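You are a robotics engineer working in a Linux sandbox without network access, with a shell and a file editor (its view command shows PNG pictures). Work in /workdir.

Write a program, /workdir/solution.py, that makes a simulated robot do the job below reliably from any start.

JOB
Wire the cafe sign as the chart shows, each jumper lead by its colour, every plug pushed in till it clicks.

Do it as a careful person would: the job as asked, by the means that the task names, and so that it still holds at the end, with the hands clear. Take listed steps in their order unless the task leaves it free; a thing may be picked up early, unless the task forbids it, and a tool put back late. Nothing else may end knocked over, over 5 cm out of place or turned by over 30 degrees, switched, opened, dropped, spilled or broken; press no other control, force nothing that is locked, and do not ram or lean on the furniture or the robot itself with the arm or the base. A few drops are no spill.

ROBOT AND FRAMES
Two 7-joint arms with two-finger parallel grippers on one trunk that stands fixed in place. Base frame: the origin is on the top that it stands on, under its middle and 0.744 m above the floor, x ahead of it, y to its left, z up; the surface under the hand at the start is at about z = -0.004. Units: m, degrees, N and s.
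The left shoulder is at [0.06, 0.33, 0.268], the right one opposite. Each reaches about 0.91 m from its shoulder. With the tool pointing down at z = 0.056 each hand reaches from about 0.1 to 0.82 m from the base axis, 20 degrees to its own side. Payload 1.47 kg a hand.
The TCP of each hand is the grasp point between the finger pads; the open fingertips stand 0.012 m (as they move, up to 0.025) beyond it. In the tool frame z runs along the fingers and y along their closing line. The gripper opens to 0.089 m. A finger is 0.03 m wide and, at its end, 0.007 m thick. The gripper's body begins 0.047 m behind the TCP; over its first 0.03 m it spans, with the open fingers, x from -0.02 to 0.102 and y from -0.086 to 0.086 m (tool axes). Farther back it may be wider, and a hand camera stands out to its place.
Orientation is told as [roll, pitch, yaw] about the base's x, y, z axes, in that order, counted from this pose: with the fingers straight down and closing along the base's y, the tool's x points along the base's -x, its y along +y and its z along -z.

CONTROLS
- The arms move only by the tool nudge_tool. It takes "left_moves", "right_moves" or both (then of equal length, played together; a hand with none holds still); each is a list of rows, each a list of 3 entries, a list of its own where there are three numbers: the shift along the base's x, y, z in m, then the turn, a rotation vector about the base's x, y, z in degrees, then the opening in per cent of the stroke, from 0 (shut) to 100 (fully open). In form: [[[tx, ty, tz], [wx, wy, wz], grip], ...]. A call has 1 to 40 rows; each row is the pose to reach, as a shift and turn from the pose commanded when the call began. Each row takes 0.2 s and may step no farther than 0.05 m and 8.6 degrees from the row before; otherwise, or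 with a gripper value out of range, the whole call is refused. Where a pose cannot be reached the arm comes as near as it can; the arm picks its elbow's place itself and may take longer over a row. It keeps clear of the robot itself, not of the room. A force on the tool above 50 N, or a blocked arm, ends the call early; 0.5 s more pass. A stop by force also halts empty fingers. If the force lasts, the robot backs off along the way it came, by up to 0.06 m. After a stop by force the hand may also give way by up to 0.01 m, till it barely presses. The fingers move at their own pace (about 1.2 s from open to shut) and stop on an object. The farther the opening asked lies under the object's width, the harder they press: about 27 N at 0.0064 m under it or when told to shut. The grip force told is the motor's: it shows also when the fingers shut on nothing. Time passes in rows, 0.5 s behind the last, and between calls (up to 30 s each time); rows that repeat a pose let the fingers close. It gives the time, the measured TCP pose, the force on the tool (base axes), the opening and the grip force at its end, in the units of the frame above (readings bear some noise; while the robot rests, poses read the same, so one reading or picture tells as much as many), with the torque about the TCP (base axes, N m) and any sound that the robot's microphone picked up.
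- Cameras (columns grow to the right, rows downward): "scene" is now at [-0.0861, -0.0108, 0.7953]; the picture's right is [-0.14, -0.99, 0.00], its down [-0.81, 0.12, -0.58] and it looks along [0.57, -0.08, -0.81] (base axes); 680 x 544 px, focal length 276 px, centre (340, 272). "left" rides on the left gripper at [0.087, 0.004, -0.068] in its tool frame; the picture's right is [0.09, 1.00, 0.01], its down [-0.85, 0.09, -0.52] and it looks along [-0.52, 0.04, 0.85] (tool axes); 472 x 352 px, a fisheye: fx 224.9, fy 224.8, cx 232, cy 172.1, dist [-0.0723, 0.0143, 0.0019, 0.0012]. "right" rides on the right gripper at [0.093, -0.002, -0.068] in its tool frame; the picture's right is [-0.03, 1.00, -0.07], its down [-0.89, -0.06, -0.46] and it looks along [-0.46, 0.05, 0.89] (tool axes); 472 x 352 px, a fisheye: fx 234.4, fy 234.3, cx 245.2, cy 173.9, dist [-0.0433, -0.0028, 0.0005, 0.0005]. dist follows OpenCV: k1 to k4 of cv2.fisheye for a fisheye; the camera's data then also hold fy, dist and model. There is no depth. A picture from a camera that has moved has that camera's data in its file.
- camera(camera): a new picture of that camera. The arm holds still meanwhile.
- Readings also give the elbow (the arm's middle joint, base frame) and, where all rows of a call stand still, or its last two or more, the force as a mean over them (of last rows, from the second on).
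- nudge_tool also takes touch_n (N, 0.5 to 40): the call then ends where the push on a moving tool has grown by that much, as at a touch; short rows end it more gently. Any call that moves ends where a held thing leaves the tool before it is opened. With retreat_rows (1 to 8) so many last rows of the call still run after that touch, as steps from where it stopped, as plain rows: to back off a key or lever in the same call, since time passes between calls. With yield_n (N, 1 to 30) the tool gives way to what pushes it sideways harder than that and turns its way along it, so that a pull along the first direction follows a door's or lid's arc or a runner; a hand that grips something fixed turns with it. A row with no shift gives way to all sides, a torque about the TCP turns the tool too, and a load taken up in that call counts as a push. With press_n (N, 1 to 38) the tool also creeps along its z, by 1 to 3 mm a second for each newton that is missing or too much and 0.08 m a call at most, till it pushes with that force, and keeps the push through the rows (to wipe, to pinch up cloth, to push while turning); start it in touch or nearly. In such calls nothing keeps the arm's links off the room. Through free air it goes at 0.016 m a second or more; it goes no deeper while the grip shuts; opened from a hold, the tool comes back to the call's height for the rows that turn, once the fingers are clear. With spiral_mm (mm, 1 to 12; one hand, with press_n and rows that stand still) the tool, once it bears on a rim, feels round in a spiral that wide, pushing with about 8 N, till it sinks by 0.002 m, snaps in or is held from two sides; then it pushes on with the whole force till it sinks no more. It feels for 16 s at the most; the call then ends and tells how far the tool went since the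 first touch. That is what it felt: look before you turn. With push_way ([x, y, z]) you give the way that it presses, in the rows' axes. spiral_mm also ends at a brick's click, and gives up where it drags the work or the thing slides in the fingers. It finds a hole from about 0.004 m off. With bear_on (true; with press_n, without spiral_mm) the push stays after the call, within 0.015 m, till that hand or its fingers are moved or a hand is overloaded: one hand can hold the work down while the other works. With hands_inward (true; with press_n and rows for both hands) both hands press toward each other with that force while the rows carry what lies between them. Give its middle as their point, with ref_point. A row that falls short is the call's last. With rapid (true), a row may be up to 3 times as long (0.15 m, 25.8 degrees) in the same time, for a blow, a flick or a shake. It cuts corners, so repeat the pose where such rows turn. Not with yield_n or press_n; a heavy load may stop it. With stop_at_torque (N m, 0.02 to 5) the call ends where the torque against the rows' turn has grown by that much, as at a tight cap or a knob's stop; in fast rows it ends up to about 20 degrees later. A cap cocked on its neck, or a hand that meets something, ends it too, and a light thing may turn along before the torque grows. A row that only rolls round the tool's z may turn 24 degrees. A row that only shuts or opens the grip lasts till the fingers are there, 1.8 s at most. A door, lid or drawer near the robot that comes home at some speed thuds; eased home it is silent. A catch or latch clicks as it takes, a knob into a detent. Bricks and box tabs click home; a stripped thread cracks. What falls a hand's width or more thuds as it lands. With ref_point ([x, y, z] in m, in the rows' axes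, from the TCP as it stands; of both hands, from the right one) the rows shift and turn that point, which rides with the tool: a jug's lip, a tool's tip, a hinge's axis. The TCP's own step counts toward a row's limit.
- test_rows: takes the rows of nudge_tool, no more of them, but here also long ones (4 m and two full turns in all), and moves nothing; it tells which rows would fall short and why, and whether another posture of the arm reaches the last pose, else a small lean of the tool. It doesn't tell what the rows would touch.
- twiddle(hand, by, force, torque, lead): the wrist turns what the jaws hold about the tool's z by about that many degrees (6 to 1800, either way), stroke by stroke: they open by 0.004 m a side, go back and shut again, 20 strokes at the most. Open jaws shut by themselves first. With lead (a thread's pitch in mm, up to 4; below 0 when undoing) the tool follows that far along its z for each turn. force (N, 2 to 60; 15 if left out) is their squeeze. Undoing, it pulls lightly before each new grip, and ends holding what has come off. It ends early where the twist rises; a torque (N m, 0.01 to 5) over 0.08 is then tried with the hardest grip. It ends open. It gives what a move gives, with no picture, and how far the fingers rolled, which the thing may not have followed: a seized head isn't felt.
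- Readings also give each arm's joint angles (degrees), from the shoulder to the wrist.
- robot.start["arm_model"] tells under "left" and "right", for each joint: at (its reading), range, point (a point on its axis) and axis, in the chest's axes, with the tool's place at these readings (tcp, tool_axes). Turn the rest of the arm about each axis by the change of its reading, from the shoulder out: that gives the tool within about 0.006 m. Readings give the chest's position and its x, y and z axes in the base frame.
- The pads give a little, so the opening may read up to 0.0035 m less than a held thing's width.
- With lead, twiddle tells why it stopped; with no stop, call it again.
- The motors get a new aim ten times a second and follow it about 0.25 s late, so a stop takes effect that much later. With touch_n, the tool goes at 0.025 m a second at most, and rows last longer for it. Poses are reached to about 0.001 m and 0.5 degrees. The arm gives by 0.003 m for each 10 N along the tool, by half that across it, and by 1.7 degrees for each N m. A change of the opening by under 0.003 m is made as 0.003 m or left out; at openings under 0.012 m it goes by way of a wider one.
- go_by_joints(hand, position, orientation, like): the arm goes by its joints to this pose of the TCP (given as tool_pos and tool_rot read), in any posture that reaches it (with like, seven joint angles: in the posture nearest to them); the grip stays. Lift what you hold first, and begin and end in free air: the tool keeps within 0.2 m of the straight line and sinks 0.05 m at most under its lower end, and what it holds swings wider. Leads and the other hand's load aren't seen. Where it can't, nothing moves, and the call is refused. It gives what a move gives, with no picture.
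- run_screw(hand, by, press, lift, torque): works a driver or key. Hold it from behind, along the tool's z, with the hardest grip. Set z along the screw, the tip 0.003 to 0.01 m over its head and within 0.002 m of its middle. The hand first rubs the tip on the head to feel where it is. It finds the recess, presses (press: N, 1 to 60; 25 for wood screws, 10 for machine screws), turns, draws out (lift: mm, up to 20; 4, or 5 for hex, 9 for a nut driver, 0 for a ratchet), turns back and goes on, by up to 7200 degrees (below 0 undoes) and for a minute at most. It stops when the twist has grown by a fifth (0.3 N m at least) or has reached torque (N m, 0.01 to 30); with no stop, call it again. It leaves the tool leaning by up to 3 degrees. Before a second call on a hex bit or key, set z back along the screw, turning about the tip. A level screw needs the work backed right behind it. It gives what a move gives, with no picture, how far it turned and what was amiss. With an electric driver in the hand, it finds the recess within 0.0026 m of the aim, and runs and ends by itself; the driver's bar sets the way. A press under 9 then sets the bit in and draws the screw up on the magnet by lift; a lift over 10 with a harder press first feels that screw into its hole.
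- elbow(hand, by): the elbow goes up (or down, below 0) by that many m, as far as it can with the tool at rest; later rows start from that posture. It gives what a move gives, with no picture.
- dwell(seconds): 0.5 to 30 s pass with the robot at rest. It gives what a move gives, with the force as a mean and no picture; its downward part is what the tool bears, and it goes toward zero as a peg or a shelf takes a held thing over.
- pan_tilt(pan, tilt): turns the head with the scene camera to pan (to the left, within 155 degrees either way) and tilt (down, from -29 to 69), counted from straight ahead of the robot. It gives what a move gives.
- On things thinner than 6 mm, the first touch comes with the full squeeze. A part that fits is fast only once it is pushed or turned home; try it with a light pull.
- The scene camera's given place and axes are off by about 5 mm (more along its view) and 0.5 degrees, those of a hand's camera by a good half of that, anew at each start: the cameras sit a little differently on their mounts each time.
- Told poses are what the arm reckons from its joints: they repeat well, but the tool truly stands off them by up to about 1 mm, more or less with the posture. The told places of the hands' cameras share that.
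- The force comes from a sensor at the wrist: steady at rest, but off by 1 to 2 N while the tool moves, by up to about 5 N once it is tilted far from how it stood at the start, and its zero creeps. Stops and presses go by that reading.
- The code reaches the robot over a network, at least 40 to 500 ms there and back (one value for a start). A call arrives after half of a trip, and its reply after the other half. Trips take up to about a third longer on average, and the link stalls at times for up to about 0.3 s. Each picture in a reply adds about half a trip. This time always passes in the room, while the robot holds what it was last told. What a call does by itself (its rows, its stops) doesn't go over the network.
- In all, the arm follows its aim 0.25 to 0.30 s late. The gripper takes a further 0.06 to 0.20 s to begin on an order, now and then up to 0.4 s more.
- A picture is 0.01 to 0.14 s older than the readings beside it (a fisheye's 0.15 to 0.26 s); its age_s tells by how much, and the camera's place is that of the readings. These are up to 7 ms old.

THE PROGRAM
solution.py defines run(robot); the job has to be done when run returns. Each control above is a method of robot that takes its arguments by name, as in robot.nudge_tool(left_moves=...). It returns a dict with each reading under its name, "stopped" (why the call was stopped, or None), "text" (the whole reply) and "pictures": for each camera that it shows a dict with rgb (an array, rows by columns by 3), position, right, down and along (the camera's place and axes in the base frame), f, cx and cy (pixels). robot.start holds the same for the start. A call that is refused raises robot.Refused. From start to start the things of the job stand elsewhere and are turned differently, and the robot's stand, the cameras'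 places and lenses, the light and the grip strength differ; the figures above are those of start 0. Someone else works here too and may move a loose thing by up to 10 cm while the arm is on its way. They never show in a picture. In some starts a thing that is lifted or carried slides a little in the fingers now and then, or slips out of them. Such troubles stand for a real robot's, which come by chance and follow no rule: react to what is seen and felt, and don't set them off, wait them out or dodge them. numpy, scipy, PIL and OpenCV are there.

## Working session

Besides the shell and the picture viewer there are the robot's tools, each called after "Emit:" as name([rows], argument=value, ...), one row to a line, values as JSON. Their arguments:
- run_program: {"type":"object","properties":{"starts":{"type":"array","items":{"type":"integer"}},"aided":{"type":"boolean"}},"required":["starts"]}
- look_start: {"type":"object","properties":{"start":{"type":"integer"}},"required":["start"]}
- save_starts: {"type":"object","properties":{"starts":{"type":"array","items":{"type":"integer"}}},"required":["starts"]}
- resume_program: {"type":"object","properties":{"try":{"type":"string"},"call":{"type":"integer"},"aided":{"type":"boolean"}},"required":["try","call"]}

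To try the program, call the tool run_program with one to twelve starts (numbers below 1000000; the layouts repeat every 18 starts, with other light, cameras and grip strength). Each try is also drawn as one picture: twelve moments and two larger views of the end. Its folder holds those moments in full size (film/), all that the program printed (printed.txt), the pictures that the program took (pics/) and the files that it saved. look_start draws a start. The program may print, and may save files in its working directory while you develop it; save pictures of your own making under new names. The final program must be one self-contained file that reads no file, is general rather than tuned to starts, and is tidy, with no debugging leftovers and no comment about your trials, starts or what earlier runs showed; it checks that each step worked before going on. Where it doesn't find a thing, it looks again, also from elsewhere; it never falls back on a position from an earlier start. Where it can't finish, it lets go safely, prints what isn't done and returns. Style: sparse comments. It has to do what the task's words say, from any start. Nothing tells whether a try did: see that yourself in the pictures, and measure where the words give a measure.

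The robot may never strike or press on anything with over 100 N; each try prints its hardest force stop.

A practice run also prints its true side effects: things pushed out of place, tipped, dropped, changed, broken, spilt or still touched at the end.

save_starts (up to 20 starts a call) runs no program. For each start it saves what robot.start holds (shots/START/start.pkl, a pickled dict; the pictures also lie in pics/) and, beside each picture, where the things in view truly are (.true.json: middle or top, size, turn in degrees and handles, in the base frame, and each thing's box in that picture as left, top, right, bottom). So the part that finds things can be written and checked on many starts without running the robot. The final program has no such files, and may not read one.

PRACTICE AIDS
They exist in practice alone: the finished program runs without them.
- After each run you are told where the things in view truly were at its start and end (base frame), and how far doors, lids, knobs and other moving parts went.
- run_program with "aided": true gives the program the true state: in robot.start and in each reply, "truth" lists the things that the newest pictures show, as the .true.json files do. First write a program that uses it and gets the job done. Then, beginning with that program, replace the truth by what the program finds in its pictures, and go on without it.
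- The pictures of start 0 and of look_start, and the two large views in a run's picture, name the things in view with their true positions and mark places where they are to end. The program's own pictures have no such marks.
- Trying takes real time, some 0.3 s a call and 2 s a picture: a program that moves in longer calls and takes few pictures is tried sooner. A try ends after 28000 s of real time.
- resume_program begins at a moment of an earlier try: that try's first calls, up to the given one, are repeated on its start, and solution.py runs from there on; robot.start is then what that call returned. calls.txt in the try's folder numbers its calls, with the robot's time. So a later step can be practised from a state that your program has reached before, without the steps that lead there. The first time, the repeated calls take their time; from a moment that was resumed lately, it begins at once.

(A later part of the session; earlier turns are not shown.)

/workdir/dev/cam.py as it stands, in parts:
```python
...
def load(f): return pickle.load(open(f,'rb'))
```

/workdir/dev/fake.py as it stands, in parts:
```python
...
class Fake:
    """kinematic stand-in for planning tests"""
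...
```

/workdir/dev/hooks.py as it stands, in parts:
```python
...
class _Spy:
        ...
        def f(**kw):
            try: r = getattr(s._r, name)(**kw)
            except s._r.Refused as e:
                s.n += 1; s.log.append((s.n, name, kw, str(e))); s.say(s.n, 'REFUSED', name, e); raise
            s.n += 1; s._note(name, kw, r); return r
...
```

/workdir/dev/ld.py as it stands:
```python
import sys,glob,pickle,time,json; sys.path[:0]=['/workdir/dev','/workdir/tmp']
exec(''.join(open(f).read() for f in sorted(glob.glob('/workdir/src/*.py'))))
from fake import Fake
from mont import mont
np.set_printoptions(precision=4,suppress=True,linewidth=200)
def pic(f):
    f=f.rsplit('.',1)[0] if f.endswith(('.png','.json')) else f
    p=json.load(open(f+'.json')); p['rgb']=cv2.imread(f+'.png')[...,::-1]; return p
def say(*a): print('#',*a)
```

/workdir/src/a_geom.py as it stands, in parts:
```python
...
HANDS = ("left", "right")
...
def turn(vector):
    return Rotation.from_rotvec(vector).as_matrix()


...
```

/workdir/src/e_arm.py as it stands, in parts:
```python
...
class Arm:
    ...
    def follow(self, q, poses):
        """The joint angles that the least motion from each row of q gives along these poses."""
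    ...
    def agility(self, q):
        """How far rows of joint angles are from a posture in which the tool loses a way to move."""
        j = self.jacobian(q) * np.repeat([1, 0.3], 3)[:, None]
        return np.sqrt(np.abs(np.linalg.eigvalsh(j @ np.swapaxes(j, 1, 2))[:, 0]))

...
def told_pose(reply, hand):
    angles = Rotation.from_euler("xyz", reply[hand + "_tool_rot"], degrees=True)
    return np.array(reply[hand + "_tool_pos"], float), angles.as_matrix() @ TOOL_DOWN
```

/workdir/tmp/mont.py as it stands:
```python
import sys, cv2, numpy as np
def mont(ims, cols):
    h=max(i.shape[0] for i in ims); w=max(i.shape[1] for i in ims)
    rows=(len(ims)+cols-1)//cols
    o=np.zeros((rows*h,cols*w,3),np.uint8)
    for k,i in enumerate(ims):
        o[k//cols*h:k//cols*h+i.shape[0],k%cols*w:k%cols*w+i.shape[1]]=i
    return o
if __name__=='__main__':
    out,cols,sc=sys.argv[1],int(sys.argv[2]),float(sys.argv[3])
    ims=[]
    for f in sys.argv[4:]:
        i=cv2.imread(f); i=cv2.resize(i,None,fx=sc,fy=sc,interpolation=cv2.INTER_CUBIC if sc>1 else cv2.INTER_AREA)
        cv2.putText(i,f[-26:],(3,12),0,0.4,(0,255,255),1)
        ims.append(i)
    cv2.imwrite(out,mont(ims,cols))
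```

```bash
cd /workdir && python3 - <<'E'
exec(open('/workdir/dev/ld.py').read())
for run,n in (('019_start0',0),('018_start13',13)):
  log=pickle.load(open(f'runs/{run}/log.pkl','rb')); f=Fake(globals(),n); st=dict(log[0][3]); pred={}; worst={h:0 for h in HANDS}; ag={h:1 for h in HANDS}
  for k,name,kw,rep in log[1:]:
    if isinstance(rep,str): continue
    old=dict(st); st.update(rep)
    for h in HANDS:
        q=np.radians(st[h+'_joint angles'])
        if name=='go_by_joints' and kw['hand']==h:
            if worst[h]>2: print(run,k,h,round(worst[h]),last[h].round(),round(ag[h],3))
            pred[h]=q; worst[h]=0; ag[h]=1
        elif h+'_moves' in kw and h in pred:
            p,R=told_pose(old,h); pred[h]=f.arms[h].follow(pred[h][None],[(p+r[0],turn(np.radians(r[1]))@R) for r in kw[h+'_moves']])[-1,0]
            globals().setdefault('last',{})[h]=np.degrees(q-pred[h]); worst[h]=max(worst[h],np.abs(last[h]).max()); ag[h]=min(ag[h],f.arms[h].agility(q)[0])
E
```

```text
019_start0 190 left 3 [-1.  0.  1. -0. -1.  0.  1.] 0.053
019_start0 280 left 6 [-5. -2.  6.  1. -2. -2.  1.] 0.103
019_start0 283 right 5 [ 3. -4. -0.  0. -2.  5. -0.] 0.097
019_start0 548 right 3 [ 2. -0. -2.  0. -1. -0.  1.] 0.08
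019_start0 550 left 14 [-7. -2.  9.  0. -4. -3.  2.] 0.088
019_start0 660 right 13 [-11.  -0.  12.  -0.  -2.   1.   1.] 0.074
019_start0 676 right 5 [ 5. -0. -4.  0. -1. -0.  1.] 0.117
019_start0 800 right 8 [ 7.  0. -8. -0.  3. -1. -2.] 0.095
018_start13 145 left 2 [-2. -0.  2.  0. -1. -1.  1.] 0.083
018_start13 233 right 2 [ 1. -2. -0.  0. -1.  2. -0.] 0.097
018_start13 369 right 4 [-2.  0.  2. -0.  0.  0. -0.] 0.102
```

```bash
cd /workdir && ls && wc -l src/*.py && cat src/a_geom.py src/e_arm.py src/f_rig.py
```

```text
__pycache__
build.sh
dev
old
pics
runs
shots
solution.py
src
start0
tmp
  135 src/a_geom.py
  170 src/b_sign.py
   93 src/c_chart.py
  186 src/d_plug.py
  162 src/e_arm.py
  198 src/f_rig.py
   95 src/g_hold.py
  413 src/h_job.py
 1452 total
"""Wires the cafe sign with its jumper leads, as the chart shows."""
import itertools

import cv2
import numpy as np
from PIL import Image, ImageDraw, ImageFont
from scipy import ndimage
from scipy.optimize import least_squares, linear_sum_assignment, minimize
from scipy.spatial.transform import Rotation

HANDS = ("left", "right")
SIDE = {"left": 1.0, "right": -1.0}
OTHER = {"left": "right", "right": "left"}
UP = np.array([0.0, 0.0, 1.0])
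TOOL_DOWN = np.diag([-1.0, 1.0, -1.0])
STROKE = 0.0888
COLOURS = {"red": (0.85, 0.16, 0.13), "yellow": (0.95, 0.8, 0.1), "green": (0.15, 0.62, 0.27),
           "blue": (0.14, 0.32, 0.85), "white": (1.0, 1.0, 1.0)}


class Trouble(Exception):
    """A step that didn't work."""


# ---------------------------------------------------------------- geometry

def unit(v):
    v = np.asarray(v, float)
    return v / (np.linalg.norm(v, axis=-1, keepdims=True) + 1e-12)


def norm(v):
    return np.linalg.norm(v, axis=-1)


def dot(a, b):
    return (a * b).sum(-1)


def heading(angle):
    return np.array([np.cos(angle), np.sin(angle), 0.0])


def bearing(v):
    return float(np.arctan2(v[1], v[0]))


def wrap(angle):
    return (angle + np.pi) % (2 * np.pi) - np.pi


def turn(vector):
    return Rotation.from_rotvec(vector).as_matrix()


def turn_vector(matrix):
    return Rotation.from_matrix(matrix).as_rotvec()


def tool_axes(azimuth, tilt):
    """The tool with its camera side to the azimuth and its fingers tilted that way."""
    way = heading(azimuth)
    x = way * np.cos(tilt) + UP * np.sin(tilt)
    z = way * np.sin(tilt) - UP * np.cos(tilt)
    return np.column_stack([x, np.cross(z, x), z])


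def box_distance(points, box):
    centre, axes, half = box
    out = np.abs((points - centre) @ axes) - half
    return norm(np.maximum(out, 0)) + np.minimum(out.max(-1), 0)


class View:
    """A picture with its camera's place."""

    def __init__(self, picture):
        self.rgb = np.asarray(picture["rgb"], np.float32)
        self.eye = np.array(picture["position"], float)
        axes = np.column_stack([picture[k] for k in ("right", "down", "along")])
        self.axes = Rotation.from_matrix(axes).as_matrix()
        self.told = (self.eye, self.axes)
        self.focal = np.array([picture["f"], picture.get("fy", picture["f"])], float)
        self.centre = np.array([picture["cx"], picture["cy"]], float)
        self.dist = picture.get("dist")

    def remount(self, error):
        eye, axes = self.told
        self.eye = eye + axes @ error[:3]
        self.axes = axes @ turn(error[3:])
        return self

    def _stretch(self, angle):
        k, a = self.dist, angle * angle
        return 1 + a * (k[0] + a * (k[1] + a * (k[2] + a * k[3])))

    def pixel(self, points):
        c = (np.asarray(points, float) - self.eye) @ self.axes
        if self.dist is None:
            scale = 1 / np.maximum(c[..., 2], 1e-3)
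        else:
            off = np.hypot(c[..., 0], c[..., 1]) + 1e-12
            angle = np.minimum(np.arctan2(off, c[..., 2]), 1.5)
            scale = angle * self._stretch(angle) / off
        return self.centre + self.focal * c[..., :2] * scale[..., None]

    def ray(self, pixels):
        xy = (np.asarray(pixels, float) - self.centre) / self.focal
        off = norm(xy)[..., None] + 1e-12
        angle = np.arctan(off)
        if self.dist is not None:
            for _ in range(12):
                angle = np.minimum(off / self._stretch(angle), 1.5)
        return np.concatenate([np.sin(angle) * xy / off, np.cos(angle)], -1) @ self.axes.T

    def sees(self, points, margin=2):
        uv = self.pixel(points)
        size = np.array(self.rgb.shape[1::-1])
        ahead = unit(np.asarray(points) - self.eye) @ self.axes[:, 2] > 0.54
        return ahead & np.all((uv >= margin) & (uv < size - 1 - margin), -1)

    def sample(self, points, image=None):
        """The image's values at a 2-D array of points."""
        uv = self.pixel(points).astype(np.float32)
        image = self.rgb if image is None else image
        return cv2.remap(image, uv[..., 0], uv[..., 1], cv2.INTER_LINEAR)


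def lattice(origin, down, across, rows, columns):
    return origin + rows[:, None, None] * down + columns[None, :, None] * across


def blur(image, sigma):
    return cv2.GaussianBlur(image, (0, 0), sigma)


# ---------------------------------------------------------------- the arms

def spin(axis, angles):
    k = np.cross(np.eye(3), axis)
    return np.eye(3) + np.sin(angles)[:, None, None] * k + (1 - np.cos(angles))[:, None, None] * (k @ k)


def twists(axes):
    """For a chain of square axes, the angle at each between its two neighbours."""
    before, at, after = axes[..., :-2, :], axes[..., 1:-1, :], axes[..., 2:, :]
    return np.arctan2(dot(np.cross(before, after), at), dot(before, after))


def gaps(a, radii_a, b, radii_b):
    """The least gap between two sets of balls."""
    square = dot(a, a)[..., :, None] + dot(b, b)[..., None, :] - 2 * a @ np.swapaxes(b, -1, -2)
    return (np.sqrt(np.maximum(square, 0)) - radii_a[:, None] - radii_b).min((-1, -2))


class Arm:
    """One arm's joints and bulk."""

    def __init__(self, hand, start):
        model = start["arm_model"][hand]
        chest, frame = np.array(start["chest position"]), np.array(start["chest axes"])
        self.mirror = -SIDE[hand]
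        self.zero = np.radians(model["at"])
        self.low, self.high = np.radians(model["range"]).T
        self.low[0] = 0  # beyond this the shoulder's housing swings in toward the chart
        self.points = chest + np.array(model["point"]) @ frame
        self.axes = unit(np.array(model["axis"]) @ frame)
        self.tcp = chest + np.array(model["tcp"]) @ frame
        self.tool = (np.array(model["tool_axes"]) @ frame).T
        view = View(start["pictures"][hand])
        place, axes = told_pose(start, hand)
        self.eye, self.sight = (view.eye - place) @ axes, axes.T @ view.axes
        self._shape_links()
        self._shape_hand()

    def _shape_links(self):
        a = self.axes * self.mirror
        shoulder, elbow, wrist, flange = self.points[[1, 3, 5, 6]]
        capsules = [
            (0, shoulder - 0.2 * UP, shoulder, 0.06, 4),
            (1, shoulder + 0.08 * a[1], shoulder + 0.08 * a[1] + 0.13 * a[2], 0.05, 3),
            (1, shoulder + 0.025 * a[1] + 0.115 * a[2], shoulder - 0.01 * a[1] + 0.11 * a[2], 0.056, 2),
            (2, shoulder + 0.17 * a[2], elbow, 0.053, 3),
            (3, elbow - 0.065 * a[3], wrist - 0.28 * a[4] - 0.07 * a[3], 0.052, 3),
            (3, wrist - 0.27 * a[4], wrist - 0.16 * a[4], 0.053, 3),
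            (4, wrist - 0.12 * a[4] - 0.03 * a[5], wrist - 0.07 * a[5], 0.043, 3),
            (5, wrist - 0.02 * a[5], (wrist + flange) / 2 - 0.04 * a[6], 0.045, 2),
            (5, flange - 0.11 * a[6], flange - 0.02 * a[6], 0.042, 3)]
        self.link = np.concatenate([[link] * n for link, _, _, _, n in capsules])
        self.balls = np.concatenate([np.linspace(p, q, n) for _, p, q, _, n in capsules])
        self.radii = np.concatenate([[r] * n for _, _, _, r, n in capsules])

    def _shape_hand(self):
        camera = self.eye - 0.012 * self.sight[:, 2]
        balls = [(*camera, 0.019), (*(camera + (0.03, 0, -0.125)) / 2, 0.012), (0, 0, -0.145, 0.04),
                 (-0.046, 0, -0.093, 0.018), (-0.046, 0, -0.11, 0.018), (0, 0, -0.005, 0.016)]
        for s in (-1, 1):
            balls += [(0, s * 0.02, -0.08, 0.033), (0, s * 0.015, -0.11, 0.038),
                      (0, s * 0.03, -0.025, 0.018), (0, s * 0.047, -0.05, 0.018)]
        self.hand_balls, self.hand_radii = np.array(balls)[:, :3], np.array(balls)[:, 3]
        self.link = np.concatenate([self.link, [6] * len(balls)])
        self.balls = np.vstack([self.balls, self.tcp + self.hand_balls @ self.tool.T])
        self.radii = np.concatenate([self.radii, self.hand_radii])

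    def frames(self, q):
        """Each link's turn and shift from the model's posture, for rows of joint angles."""
        q = np.atleast_2d(q)
        turns, shifts = [np.broadcast_to(np.eye(3), (len(q), 3, 3))], [np.zeros((len(q), 3))]
        for point, axis, angles in zip(self.points, self.axes, (q - self.zero).T):
            turns.append(turns[-1] @ spin(axis, angles))
            shifts.append(shifts[-1] + (turns[-2] - turns[-1]) @ point)
        return np.stack(turns[1:], 1), np.stack(shifts[1:], 1)

    def pose(self, q):
        turns, shifts = self.frames(q)
        return turns[:, 6] @ self.tcp + shifts[:, 6], turns[:, 6] @ self.tool

    def bulk(self, q):
        turns, shifts = self.frames(q)
        return np.einsum("nmij,mj->nmi", turns[:, self.link], self.balls) + shifts[:, self.link]

    def jacobian(self, q):
        turns, shifts = self.frames(q)
        point = turns[:, 6:] @ self.tcp + shifts[:, 6:]
        axes = np.einsum("nkij,kj->nki", turns, self.axes)
        points = np.einsum("nkij,kj->nki", turns, self.points) + shifts
        return np.swapaxes(np.concatenate([np.cross(axes, point - points), axes], -1), 1, 2)

    def follow(self, q, poses):
        """The joint angles that the least motion from each row of q gives along these poses."""
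        trail = []
        for place, axes in poses:
            for _ in range(2):
                here, frame = self.pose(q)
                miss = np.hstack([place - here, turn_vector(axes @ np.swapaxes(frame, 1, 2))])
                j = self.jacobian(q)
                across = np.swapaxes(j, 1, 2)
                q = q + (across @ np.linalg.solve(j @ across + 1e-5 * np.eye(6), miss[..., None]))[..., 0]
            trail.append(q)
        return np.array(trail)

    def agility(self, q):
        """How far rows of joint angles are from a posture in which the tool loses a way to move."""
        j = self.jacobian(q) * np.repeat([1, 0.3], 3)[:, None]
        return np.sqrt(np.abs(np.linalg.eigvalsh(j @ np.swapaxes(j, 1, 2))[:, 0]))

    def viewpoint(self, target, distance, azimuth, tilt):
        """The tool's pose from which its camera sees the target clear of the fingers, along a line with this tilt."""
        line = self.sight @ unit([0, -0.3, 1])
        axes = tool_axes(azimuth, tilt - np.arctan2(line[0], line[2]))
        return target - axes @ (self.eye + distance * line), axes

    def _axes_at(self, place, axes, swivel, roll):
        """The joints' axes for a swivel of the elbow and a roll of the wrist about the tool."""
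        a = self.axes * self.mirror
        shoulder, elbow, wrist = self.points[[1, 3, 5]]
        upper, fore, z = elbow - shoulder, wrist - elbow, axes[:, 2]
        a6 = np.cos(roll)[..., None] * axes[:, 0] + np.sin(roll)[..., None] * axes[:, 1]
        back = wrist - self.tcp
        span = place + (back @ a[6]) * z + (back @ np.cross(a[5], a[6])) * np.cross(a6, z) - shoulder
        reach, way = norm(span), unit(span)
        level = unit(np.cross(way, UP))
        a4 = np.cos(swivel)[..., None] * level + np.sin(swivel)[..., None] * np.cross(way, level)

        def limb(this, other, axis, sign):
            cosine = (this @ this + reach ** 2 - other @ other) / (2 * norm(this) * reach)
            angle = np.arccos(np.where(abs(cosine) < 1, cosine, np.nan)) + np.arccos(unit(this) @ axis)
            return np.cos(angle)[..., None] * way + sign * np.sin(angle)[..., None] * np.cross(a4, way)

        return limb(upper, fore, a[2], 1), -self.mirror * a4, limb(fore, upper, a[4], -1), a6

    def postures(self, place, axes):
        """Joint angles, spread over all postures with the elbow up or out, that give this pose."""
        step = np.radians(10)
        swivel, roll = np.meshgrid(np.arange(-12, 13) * step, np.arange(37) * step, indexing="ij")
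        skew = dot(*self._axes_at(place, axes, swivel, roll)[2:])
        roots = []
        for i, j in ((1, 0), (0, 1)):
            here, there = skew[:25 - i, :37 - j], skew[i:, j:]
            hit = np.nonzero(here * there < 0)
            part = step * here[hit] / (here[hit] - there[hit])
            roots.append([swivel[hit] + i * part, roll[hit] + j * part])
        a3, a4, a5, a6 = self._axes_at(place, axes, *np.hstack(roots))
        ahead = heading(0)
        model = twists(np.vstack([ahead, self.axes * self.mirror, self.tool[:, 0]]))
        found = []
        for flip in (1, -1):
            chain = np.broadcast_arrays(ahead, UP, flip * unit(np.cross(UP, a3)), a3, a4, a5, a6, axes[:, 2], axes[:, 0])
            found.append(wrap(self.zero + self.mirror * (twists(np.stack(chain, 1)) - model)))
        q = np.vstack(found)
        return q[np.all((q > self.low + 0.06) & (q < self.high - 0.06), 1)]


def told_pose(reply, hand):
    angles = Rotation.from_euler("xyz", reply[hand + "_tool_rot"], degrees=True)
    return np.array(reply[hand + "_tool_pos"], float), angles.as_matrix() @ TOOL_DOWN



PARKED = np.radians([45, -28, -65, 112, -24, 84, -10])


def in_step(ways, stride=0.03, swing=0.12, parts=None):
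    """Each hand's way through its poses in short steps, without the first; the hands keep in step."""
    steps = {hand: [] for hand in ways}
    for legs in zip(*(zip(way, way[1:]) for way in ways.values())):
        moves = [(p, q - p, a, turn_vector(b @ a.T)) for (p, a), (q, b) in legs]
        n = parts or int(np.ceil(max(max(norm(shift) / stride, norm(twist) / swing, 1) for _, shift, _, twist in moves)))
        for hand, (place, shift, axes, twist) in zip(ways, moves):
            steps[hand] += [(place + shift * k / n, turn(twist * k / n) @ axes) for k in range(1, n + 1)]
    return steps


def between(poses, *limits, **options):
    return in_step({None: poses}, *limits, **options)[None]


def shortfall(value, enough):
    return np.maximum(1 - value / enough, 0) ** 2


class Rig:
    """The robot, and its ways around what stands near it."""

    def __init__(self, robot):
        self.robot, self.state = robot, dict(robot.start)
        self.arms = {hand: Arm(hand, robot.start) for hand in HANDS}
        self.opening = {hand: self.state[hand + "_opening"] for hand in HANDS}
        self.mount = {camera: np.zeros(6) for camera in (*HANDS, "scene")}
        self.table, self.tall, self.low, self.arches = 0.0, [], [], []

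    def furnish(self, sign, chart, wired=()):
        """Notes what the arms have to keep clear of: the work, the head's mast, the wall behind and the table's ends."""
        self.table = sign.origin[2] - SIGN_HEIGHT * sign.scale
        room = [((-0.09, 0, 0.45), (0.07, 0.07, 0.45)), ((-1.16, 0, 0), (1, 2, 2)),
                ((0, 1.84, 0), (2, 1, 2)), ((0, -1.84, 0), (2, 1, 2))]
        self.tall = chart.boxes() + [(np.array(centre), np.eye(3), np.array(half)) for centre, half in room]
        self.low = sign.boxes() + [((self.table - 0.5) * UP, np.eye(3), np.array([2, 2, 0.5]))]
        self.arches = []
        for ends in wired:
            a, b = map(sign.socket, ends)
            self.arches.append(((a + b) / 2, turn(bearing(b - a) * UP), np.array([norm(b - a) / 2 + 0.006, 0.006, 0.11])))

    def call(self, control, **arguments):
        reply = getattr(self.robot, control)(**arguments)
        self.state.update(reply)
        return reply

    def pose(self, hand):
        return told_pose(self.state, hand)

    def joints(self, hand):
        return np.radians(self.state[hand + "_joint angles"])

    def force(self, hand):
        return np.array(self.state[hand + "_contact_force"], float)

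    def look(self, camera):
        return View(self.call("camera", camera=camera)["pictures"][camera]).remount(self.mount[camera])

    def room(self, hand, q):
        """The room to spare between an arm and what stands still, for rows of joint angles."""
        arm = self.arms[hand]
        balls, radii, link = arm.bulk(q), arm.radii, arm.link
        room = [(box_distance(balls, box) - radii - margin)[:, link > 0].min(1)
                for boxes, margin in ((self.tall, 0.03), (self.low + self.arches, np.where(link < 6, 0.03, 0.003)))
                for box in boxes]
        for near, far, margin in ((link <= 1, link >= 4, 0.015), (link == 2, link >= 5, 0.015), (link == 3, link == 6, 0)):
            room.append(gaps(balls[:, near], radii[near], balls[:, far], radii[far]) - margin)
        return np.min(room, 0)

    def apart(self, hand, q, other_q):
        arm, other = self.arms[hand], self.arms[OTHER[hand]]
        return gaps(arm.bulk(q), arm.radii, other.bulk(other_q), other.radii)

    def strain(self, hand, q):
        """How awkward rows of joint angles are to work in, with the other arm parked."""
        arm = self.arms[hand]
        room, agility = np.minimum(self.room(hand, q), self.apart(hand, q, PARKED) - 0.04), arm.agility(q)
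        spare = np.minimum(q - arm.low, arm.high - q).min(1)
        cost = 3 * shortfall(room, 0.015) + 6 * shortfall(agility, 0.12) + 2 * shortfall(spare, 0.4)
        return np.where((room > 0) & (agility > 0.035) & (spare > 0.1), cost, np.inf)

    def entry(self, hand, poses):
        """The cost of working along these poses, and the posture at the first to do it from."""
        arm = self.arms[hand]
        q = arm.postures(*poses[-1])
        cost = self.strain(hand, q) if len(q) else np.zeros(0)
        q, cost = q[np.isfinite(cost)], cost[np.isfinite(cost)]
        if not len(q):
            return np.inf, None
        if len(poses) > 1:
            some = slice(None, None, 1 + len(q) // 24)
            trail = arm.follow(q[some], between(poses[::-1], 0.04, 0.16))
            strains = self.strain(hand, trail.reshape(-1, 7)).reshape(len(trail), -1)
            q, cost = trail[-1], cost[some] + strains.max(0) / 2
        cost = cost + 0.08 * norm(q - self.joints(hand))
        return cost.min(), q[cost.argmin()]

    def can_glide(self, ways):
        """Whether the hands can go through these poses from where they are."""
        steps = in_step({hand: [self.pose(hand)] * 2 + way for hand, way in ways.items()})
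        trails = {hand: self.joints(hand)[None] for hand in HANDS}
        spare = []
        for hand, poses in steps.items():
            arm = self.arms[hand]
            q = trails[hand] = arm.follow(trails[hand], poses)[:, 0]
            spare += [self.room(hand, q), arm.agility(q) - 0.03, np.minimum(q - arm.low, arm.high - q).min(1) - 0.06]
        spare.append(self.apart("left", trails["left"], trails["right"]) - 0.015)
        return all(values.min() > min(values[0], 0) - 0.002 for values in spare)

    def _open_way(self, hand, corners, height, lean):
        q = np.vstack([np.linspace(a, b, int(np.abs(b - a).max() / 0.06) + 2) for a, b in zip(corners, corners[1:])])
        place, axes = self.arms[hand].pose(q)
        if place[:, 2].min() < min(height, place[[0, -1], 2].min() - 0.01):
            return False
        if axes[:, 2, 2].max() > max(-np.cos(lean), axes[[0, -1], 2, 2].max() + 0.05):
            return False
        room = np.minimum(self.room(hand, q), self.apart(hand, q, self.joints(OTHER[hand])) - 0.04)
        return room.min() > min(0.01, room[[0, -1]].min() - 0.003)

    def route(self, hand, goal, height, lean):
        """Postures on a free way to the goal, with the tool above a height and leaning little."""
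        arm, here = self.arms[hand], self.joints(hand)
        if self._open_way(hand, [here, goal], height, lean):
            return [here, goal]
        middle = arm.pose([here, goal])[0].mean(0) * (1, 1, 0)
        places = [middle + (height + 0.05) * UP, middle + (height + 0.14) * UP, np.array([0.42, SIDE[hand] * 0.3, 0.38])]
        vias = np.vstack([arm.postures(place, tool_axes(azimuth, 0))[::3]
                          for place in places for azimuth in np.radians(range(0, 360, 45))])
        for via in vias[np.argsort(norm(vias - here) + norm(vias - goal))]:
            if self._open_way(hand, [here, via, goal], height, lean):
                return [here, via, goal]
        raise Trouble(f"the {hand} arm finds no free way")

    def travel(self, hand, goal, height=0.2, lean=1.5):
        corners = self.route(hand, goal, self.table + height, lean)
        for a, b in zip(corners, corners[1:]):
            for q in np.linspace(a, b, int(np.ceil(np.abs(b - a).max() / 0.7 - 0.15)) + 1)[1:]:
                places, axes = self.arms[hand].pose(np.linspace(self.joints(hand), q, 5)[1:])
                angles = Rotation.from_matrix(axes[-1] @ TOOL_DOWN).as_euler("xyz", degrees=True)
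                try:
                    stopped = self.call("go_by_joints", hand=hand, position=places[-1].tolist(),
                                        orientation=angles.tolist(), like=np.degrees(q).tolist())["stopped"]
                except self.robot.Refused:
                    stopped = self.glide({hand: list(zip(places, axes))})
                if stopped:
                    raise Trouble(f"the {hand} arm was stopped: {stopped}")

    def nudge(self, steps, **options):
        """Moves the hands through poses that lie a row apart."""
        for hand, poses in steps.items():
            place, axes = self.pose(hand)
            grip = float(np.clip(100 * self.opening[hand] / STROKE, 0, 100))
            options[hand + "_moves"] = [[(p - place).tolist(), np.degrees(turn_vector(a @ axes.T)).tolist(), grip]
                                        for p, a in poses]
        return self.call("nudge_tool", **options)

    def shift(self, hand, by, stride=0.03, rest=0, **options):
        place, axes = self.pose(hand)
        steps = between([(place, axes), (place + by, axes)], stride)
        return self.nudge({hand: steps + steps[-1:] * rest}, **options)

    def glide(self, ways, stride=0.03):
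        """Moves the hands through free air along straight lines."""
        steps = in_step({hand: [self.pose(hand), *way] for hand, way in ways.items()}, stride)
        for first in range(0, max(map(len, steps.values()), default=0), 40):
            part = {hand: poses[first:first + 40] for hand, poses in steps.items()}
            reply = self.nudge(part)
            if reply["stopped"] or any(norm(self.pose(hand)[0] - part[hand][-1][0]) > 0.012 for hand in part):
                raise Trouble(reply["stopped"] or "a hand fell short")

    def grip(self, hand, opening):
        self.opening[hand] = opening
        self.nudge({hand: [self.pose(hand)] * 3})
        return self.state[hand + "_opening"]

    def park(self, *hands):
        """Gets these arms out of the way; tells whether any had to move."""
        out = [hand for hand in hands if np.abs(self.joints(hand) - PARKED).max() > 0.15]
        for hand in out:
            self.travel(hand, PARKED)
        return bool(out)

    def look_at(self, hand, target, distance, azimuth, tilt, play=20):
        """A picture of the target along about this line of sight (degrees), if the camera can get there."""
        self.park(OTHER[hand])
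        lines = np.radians(list(itertools.product((azimuth - play, azimuth, azimuth + play), (tilt - 4, tilt + 4))))
        ways = [self.entry(hand, [self.arms[hand].viewpoint(target, distance, *line)]) for line in lines]
        cost, posture = min(ways, key=lambda way: way[0])
        if not np.isfinite(cost):
            return None
        self.travel(hand, posture)
        self.call("dwell", seconds=0.5)
        return self.look(hand)
```

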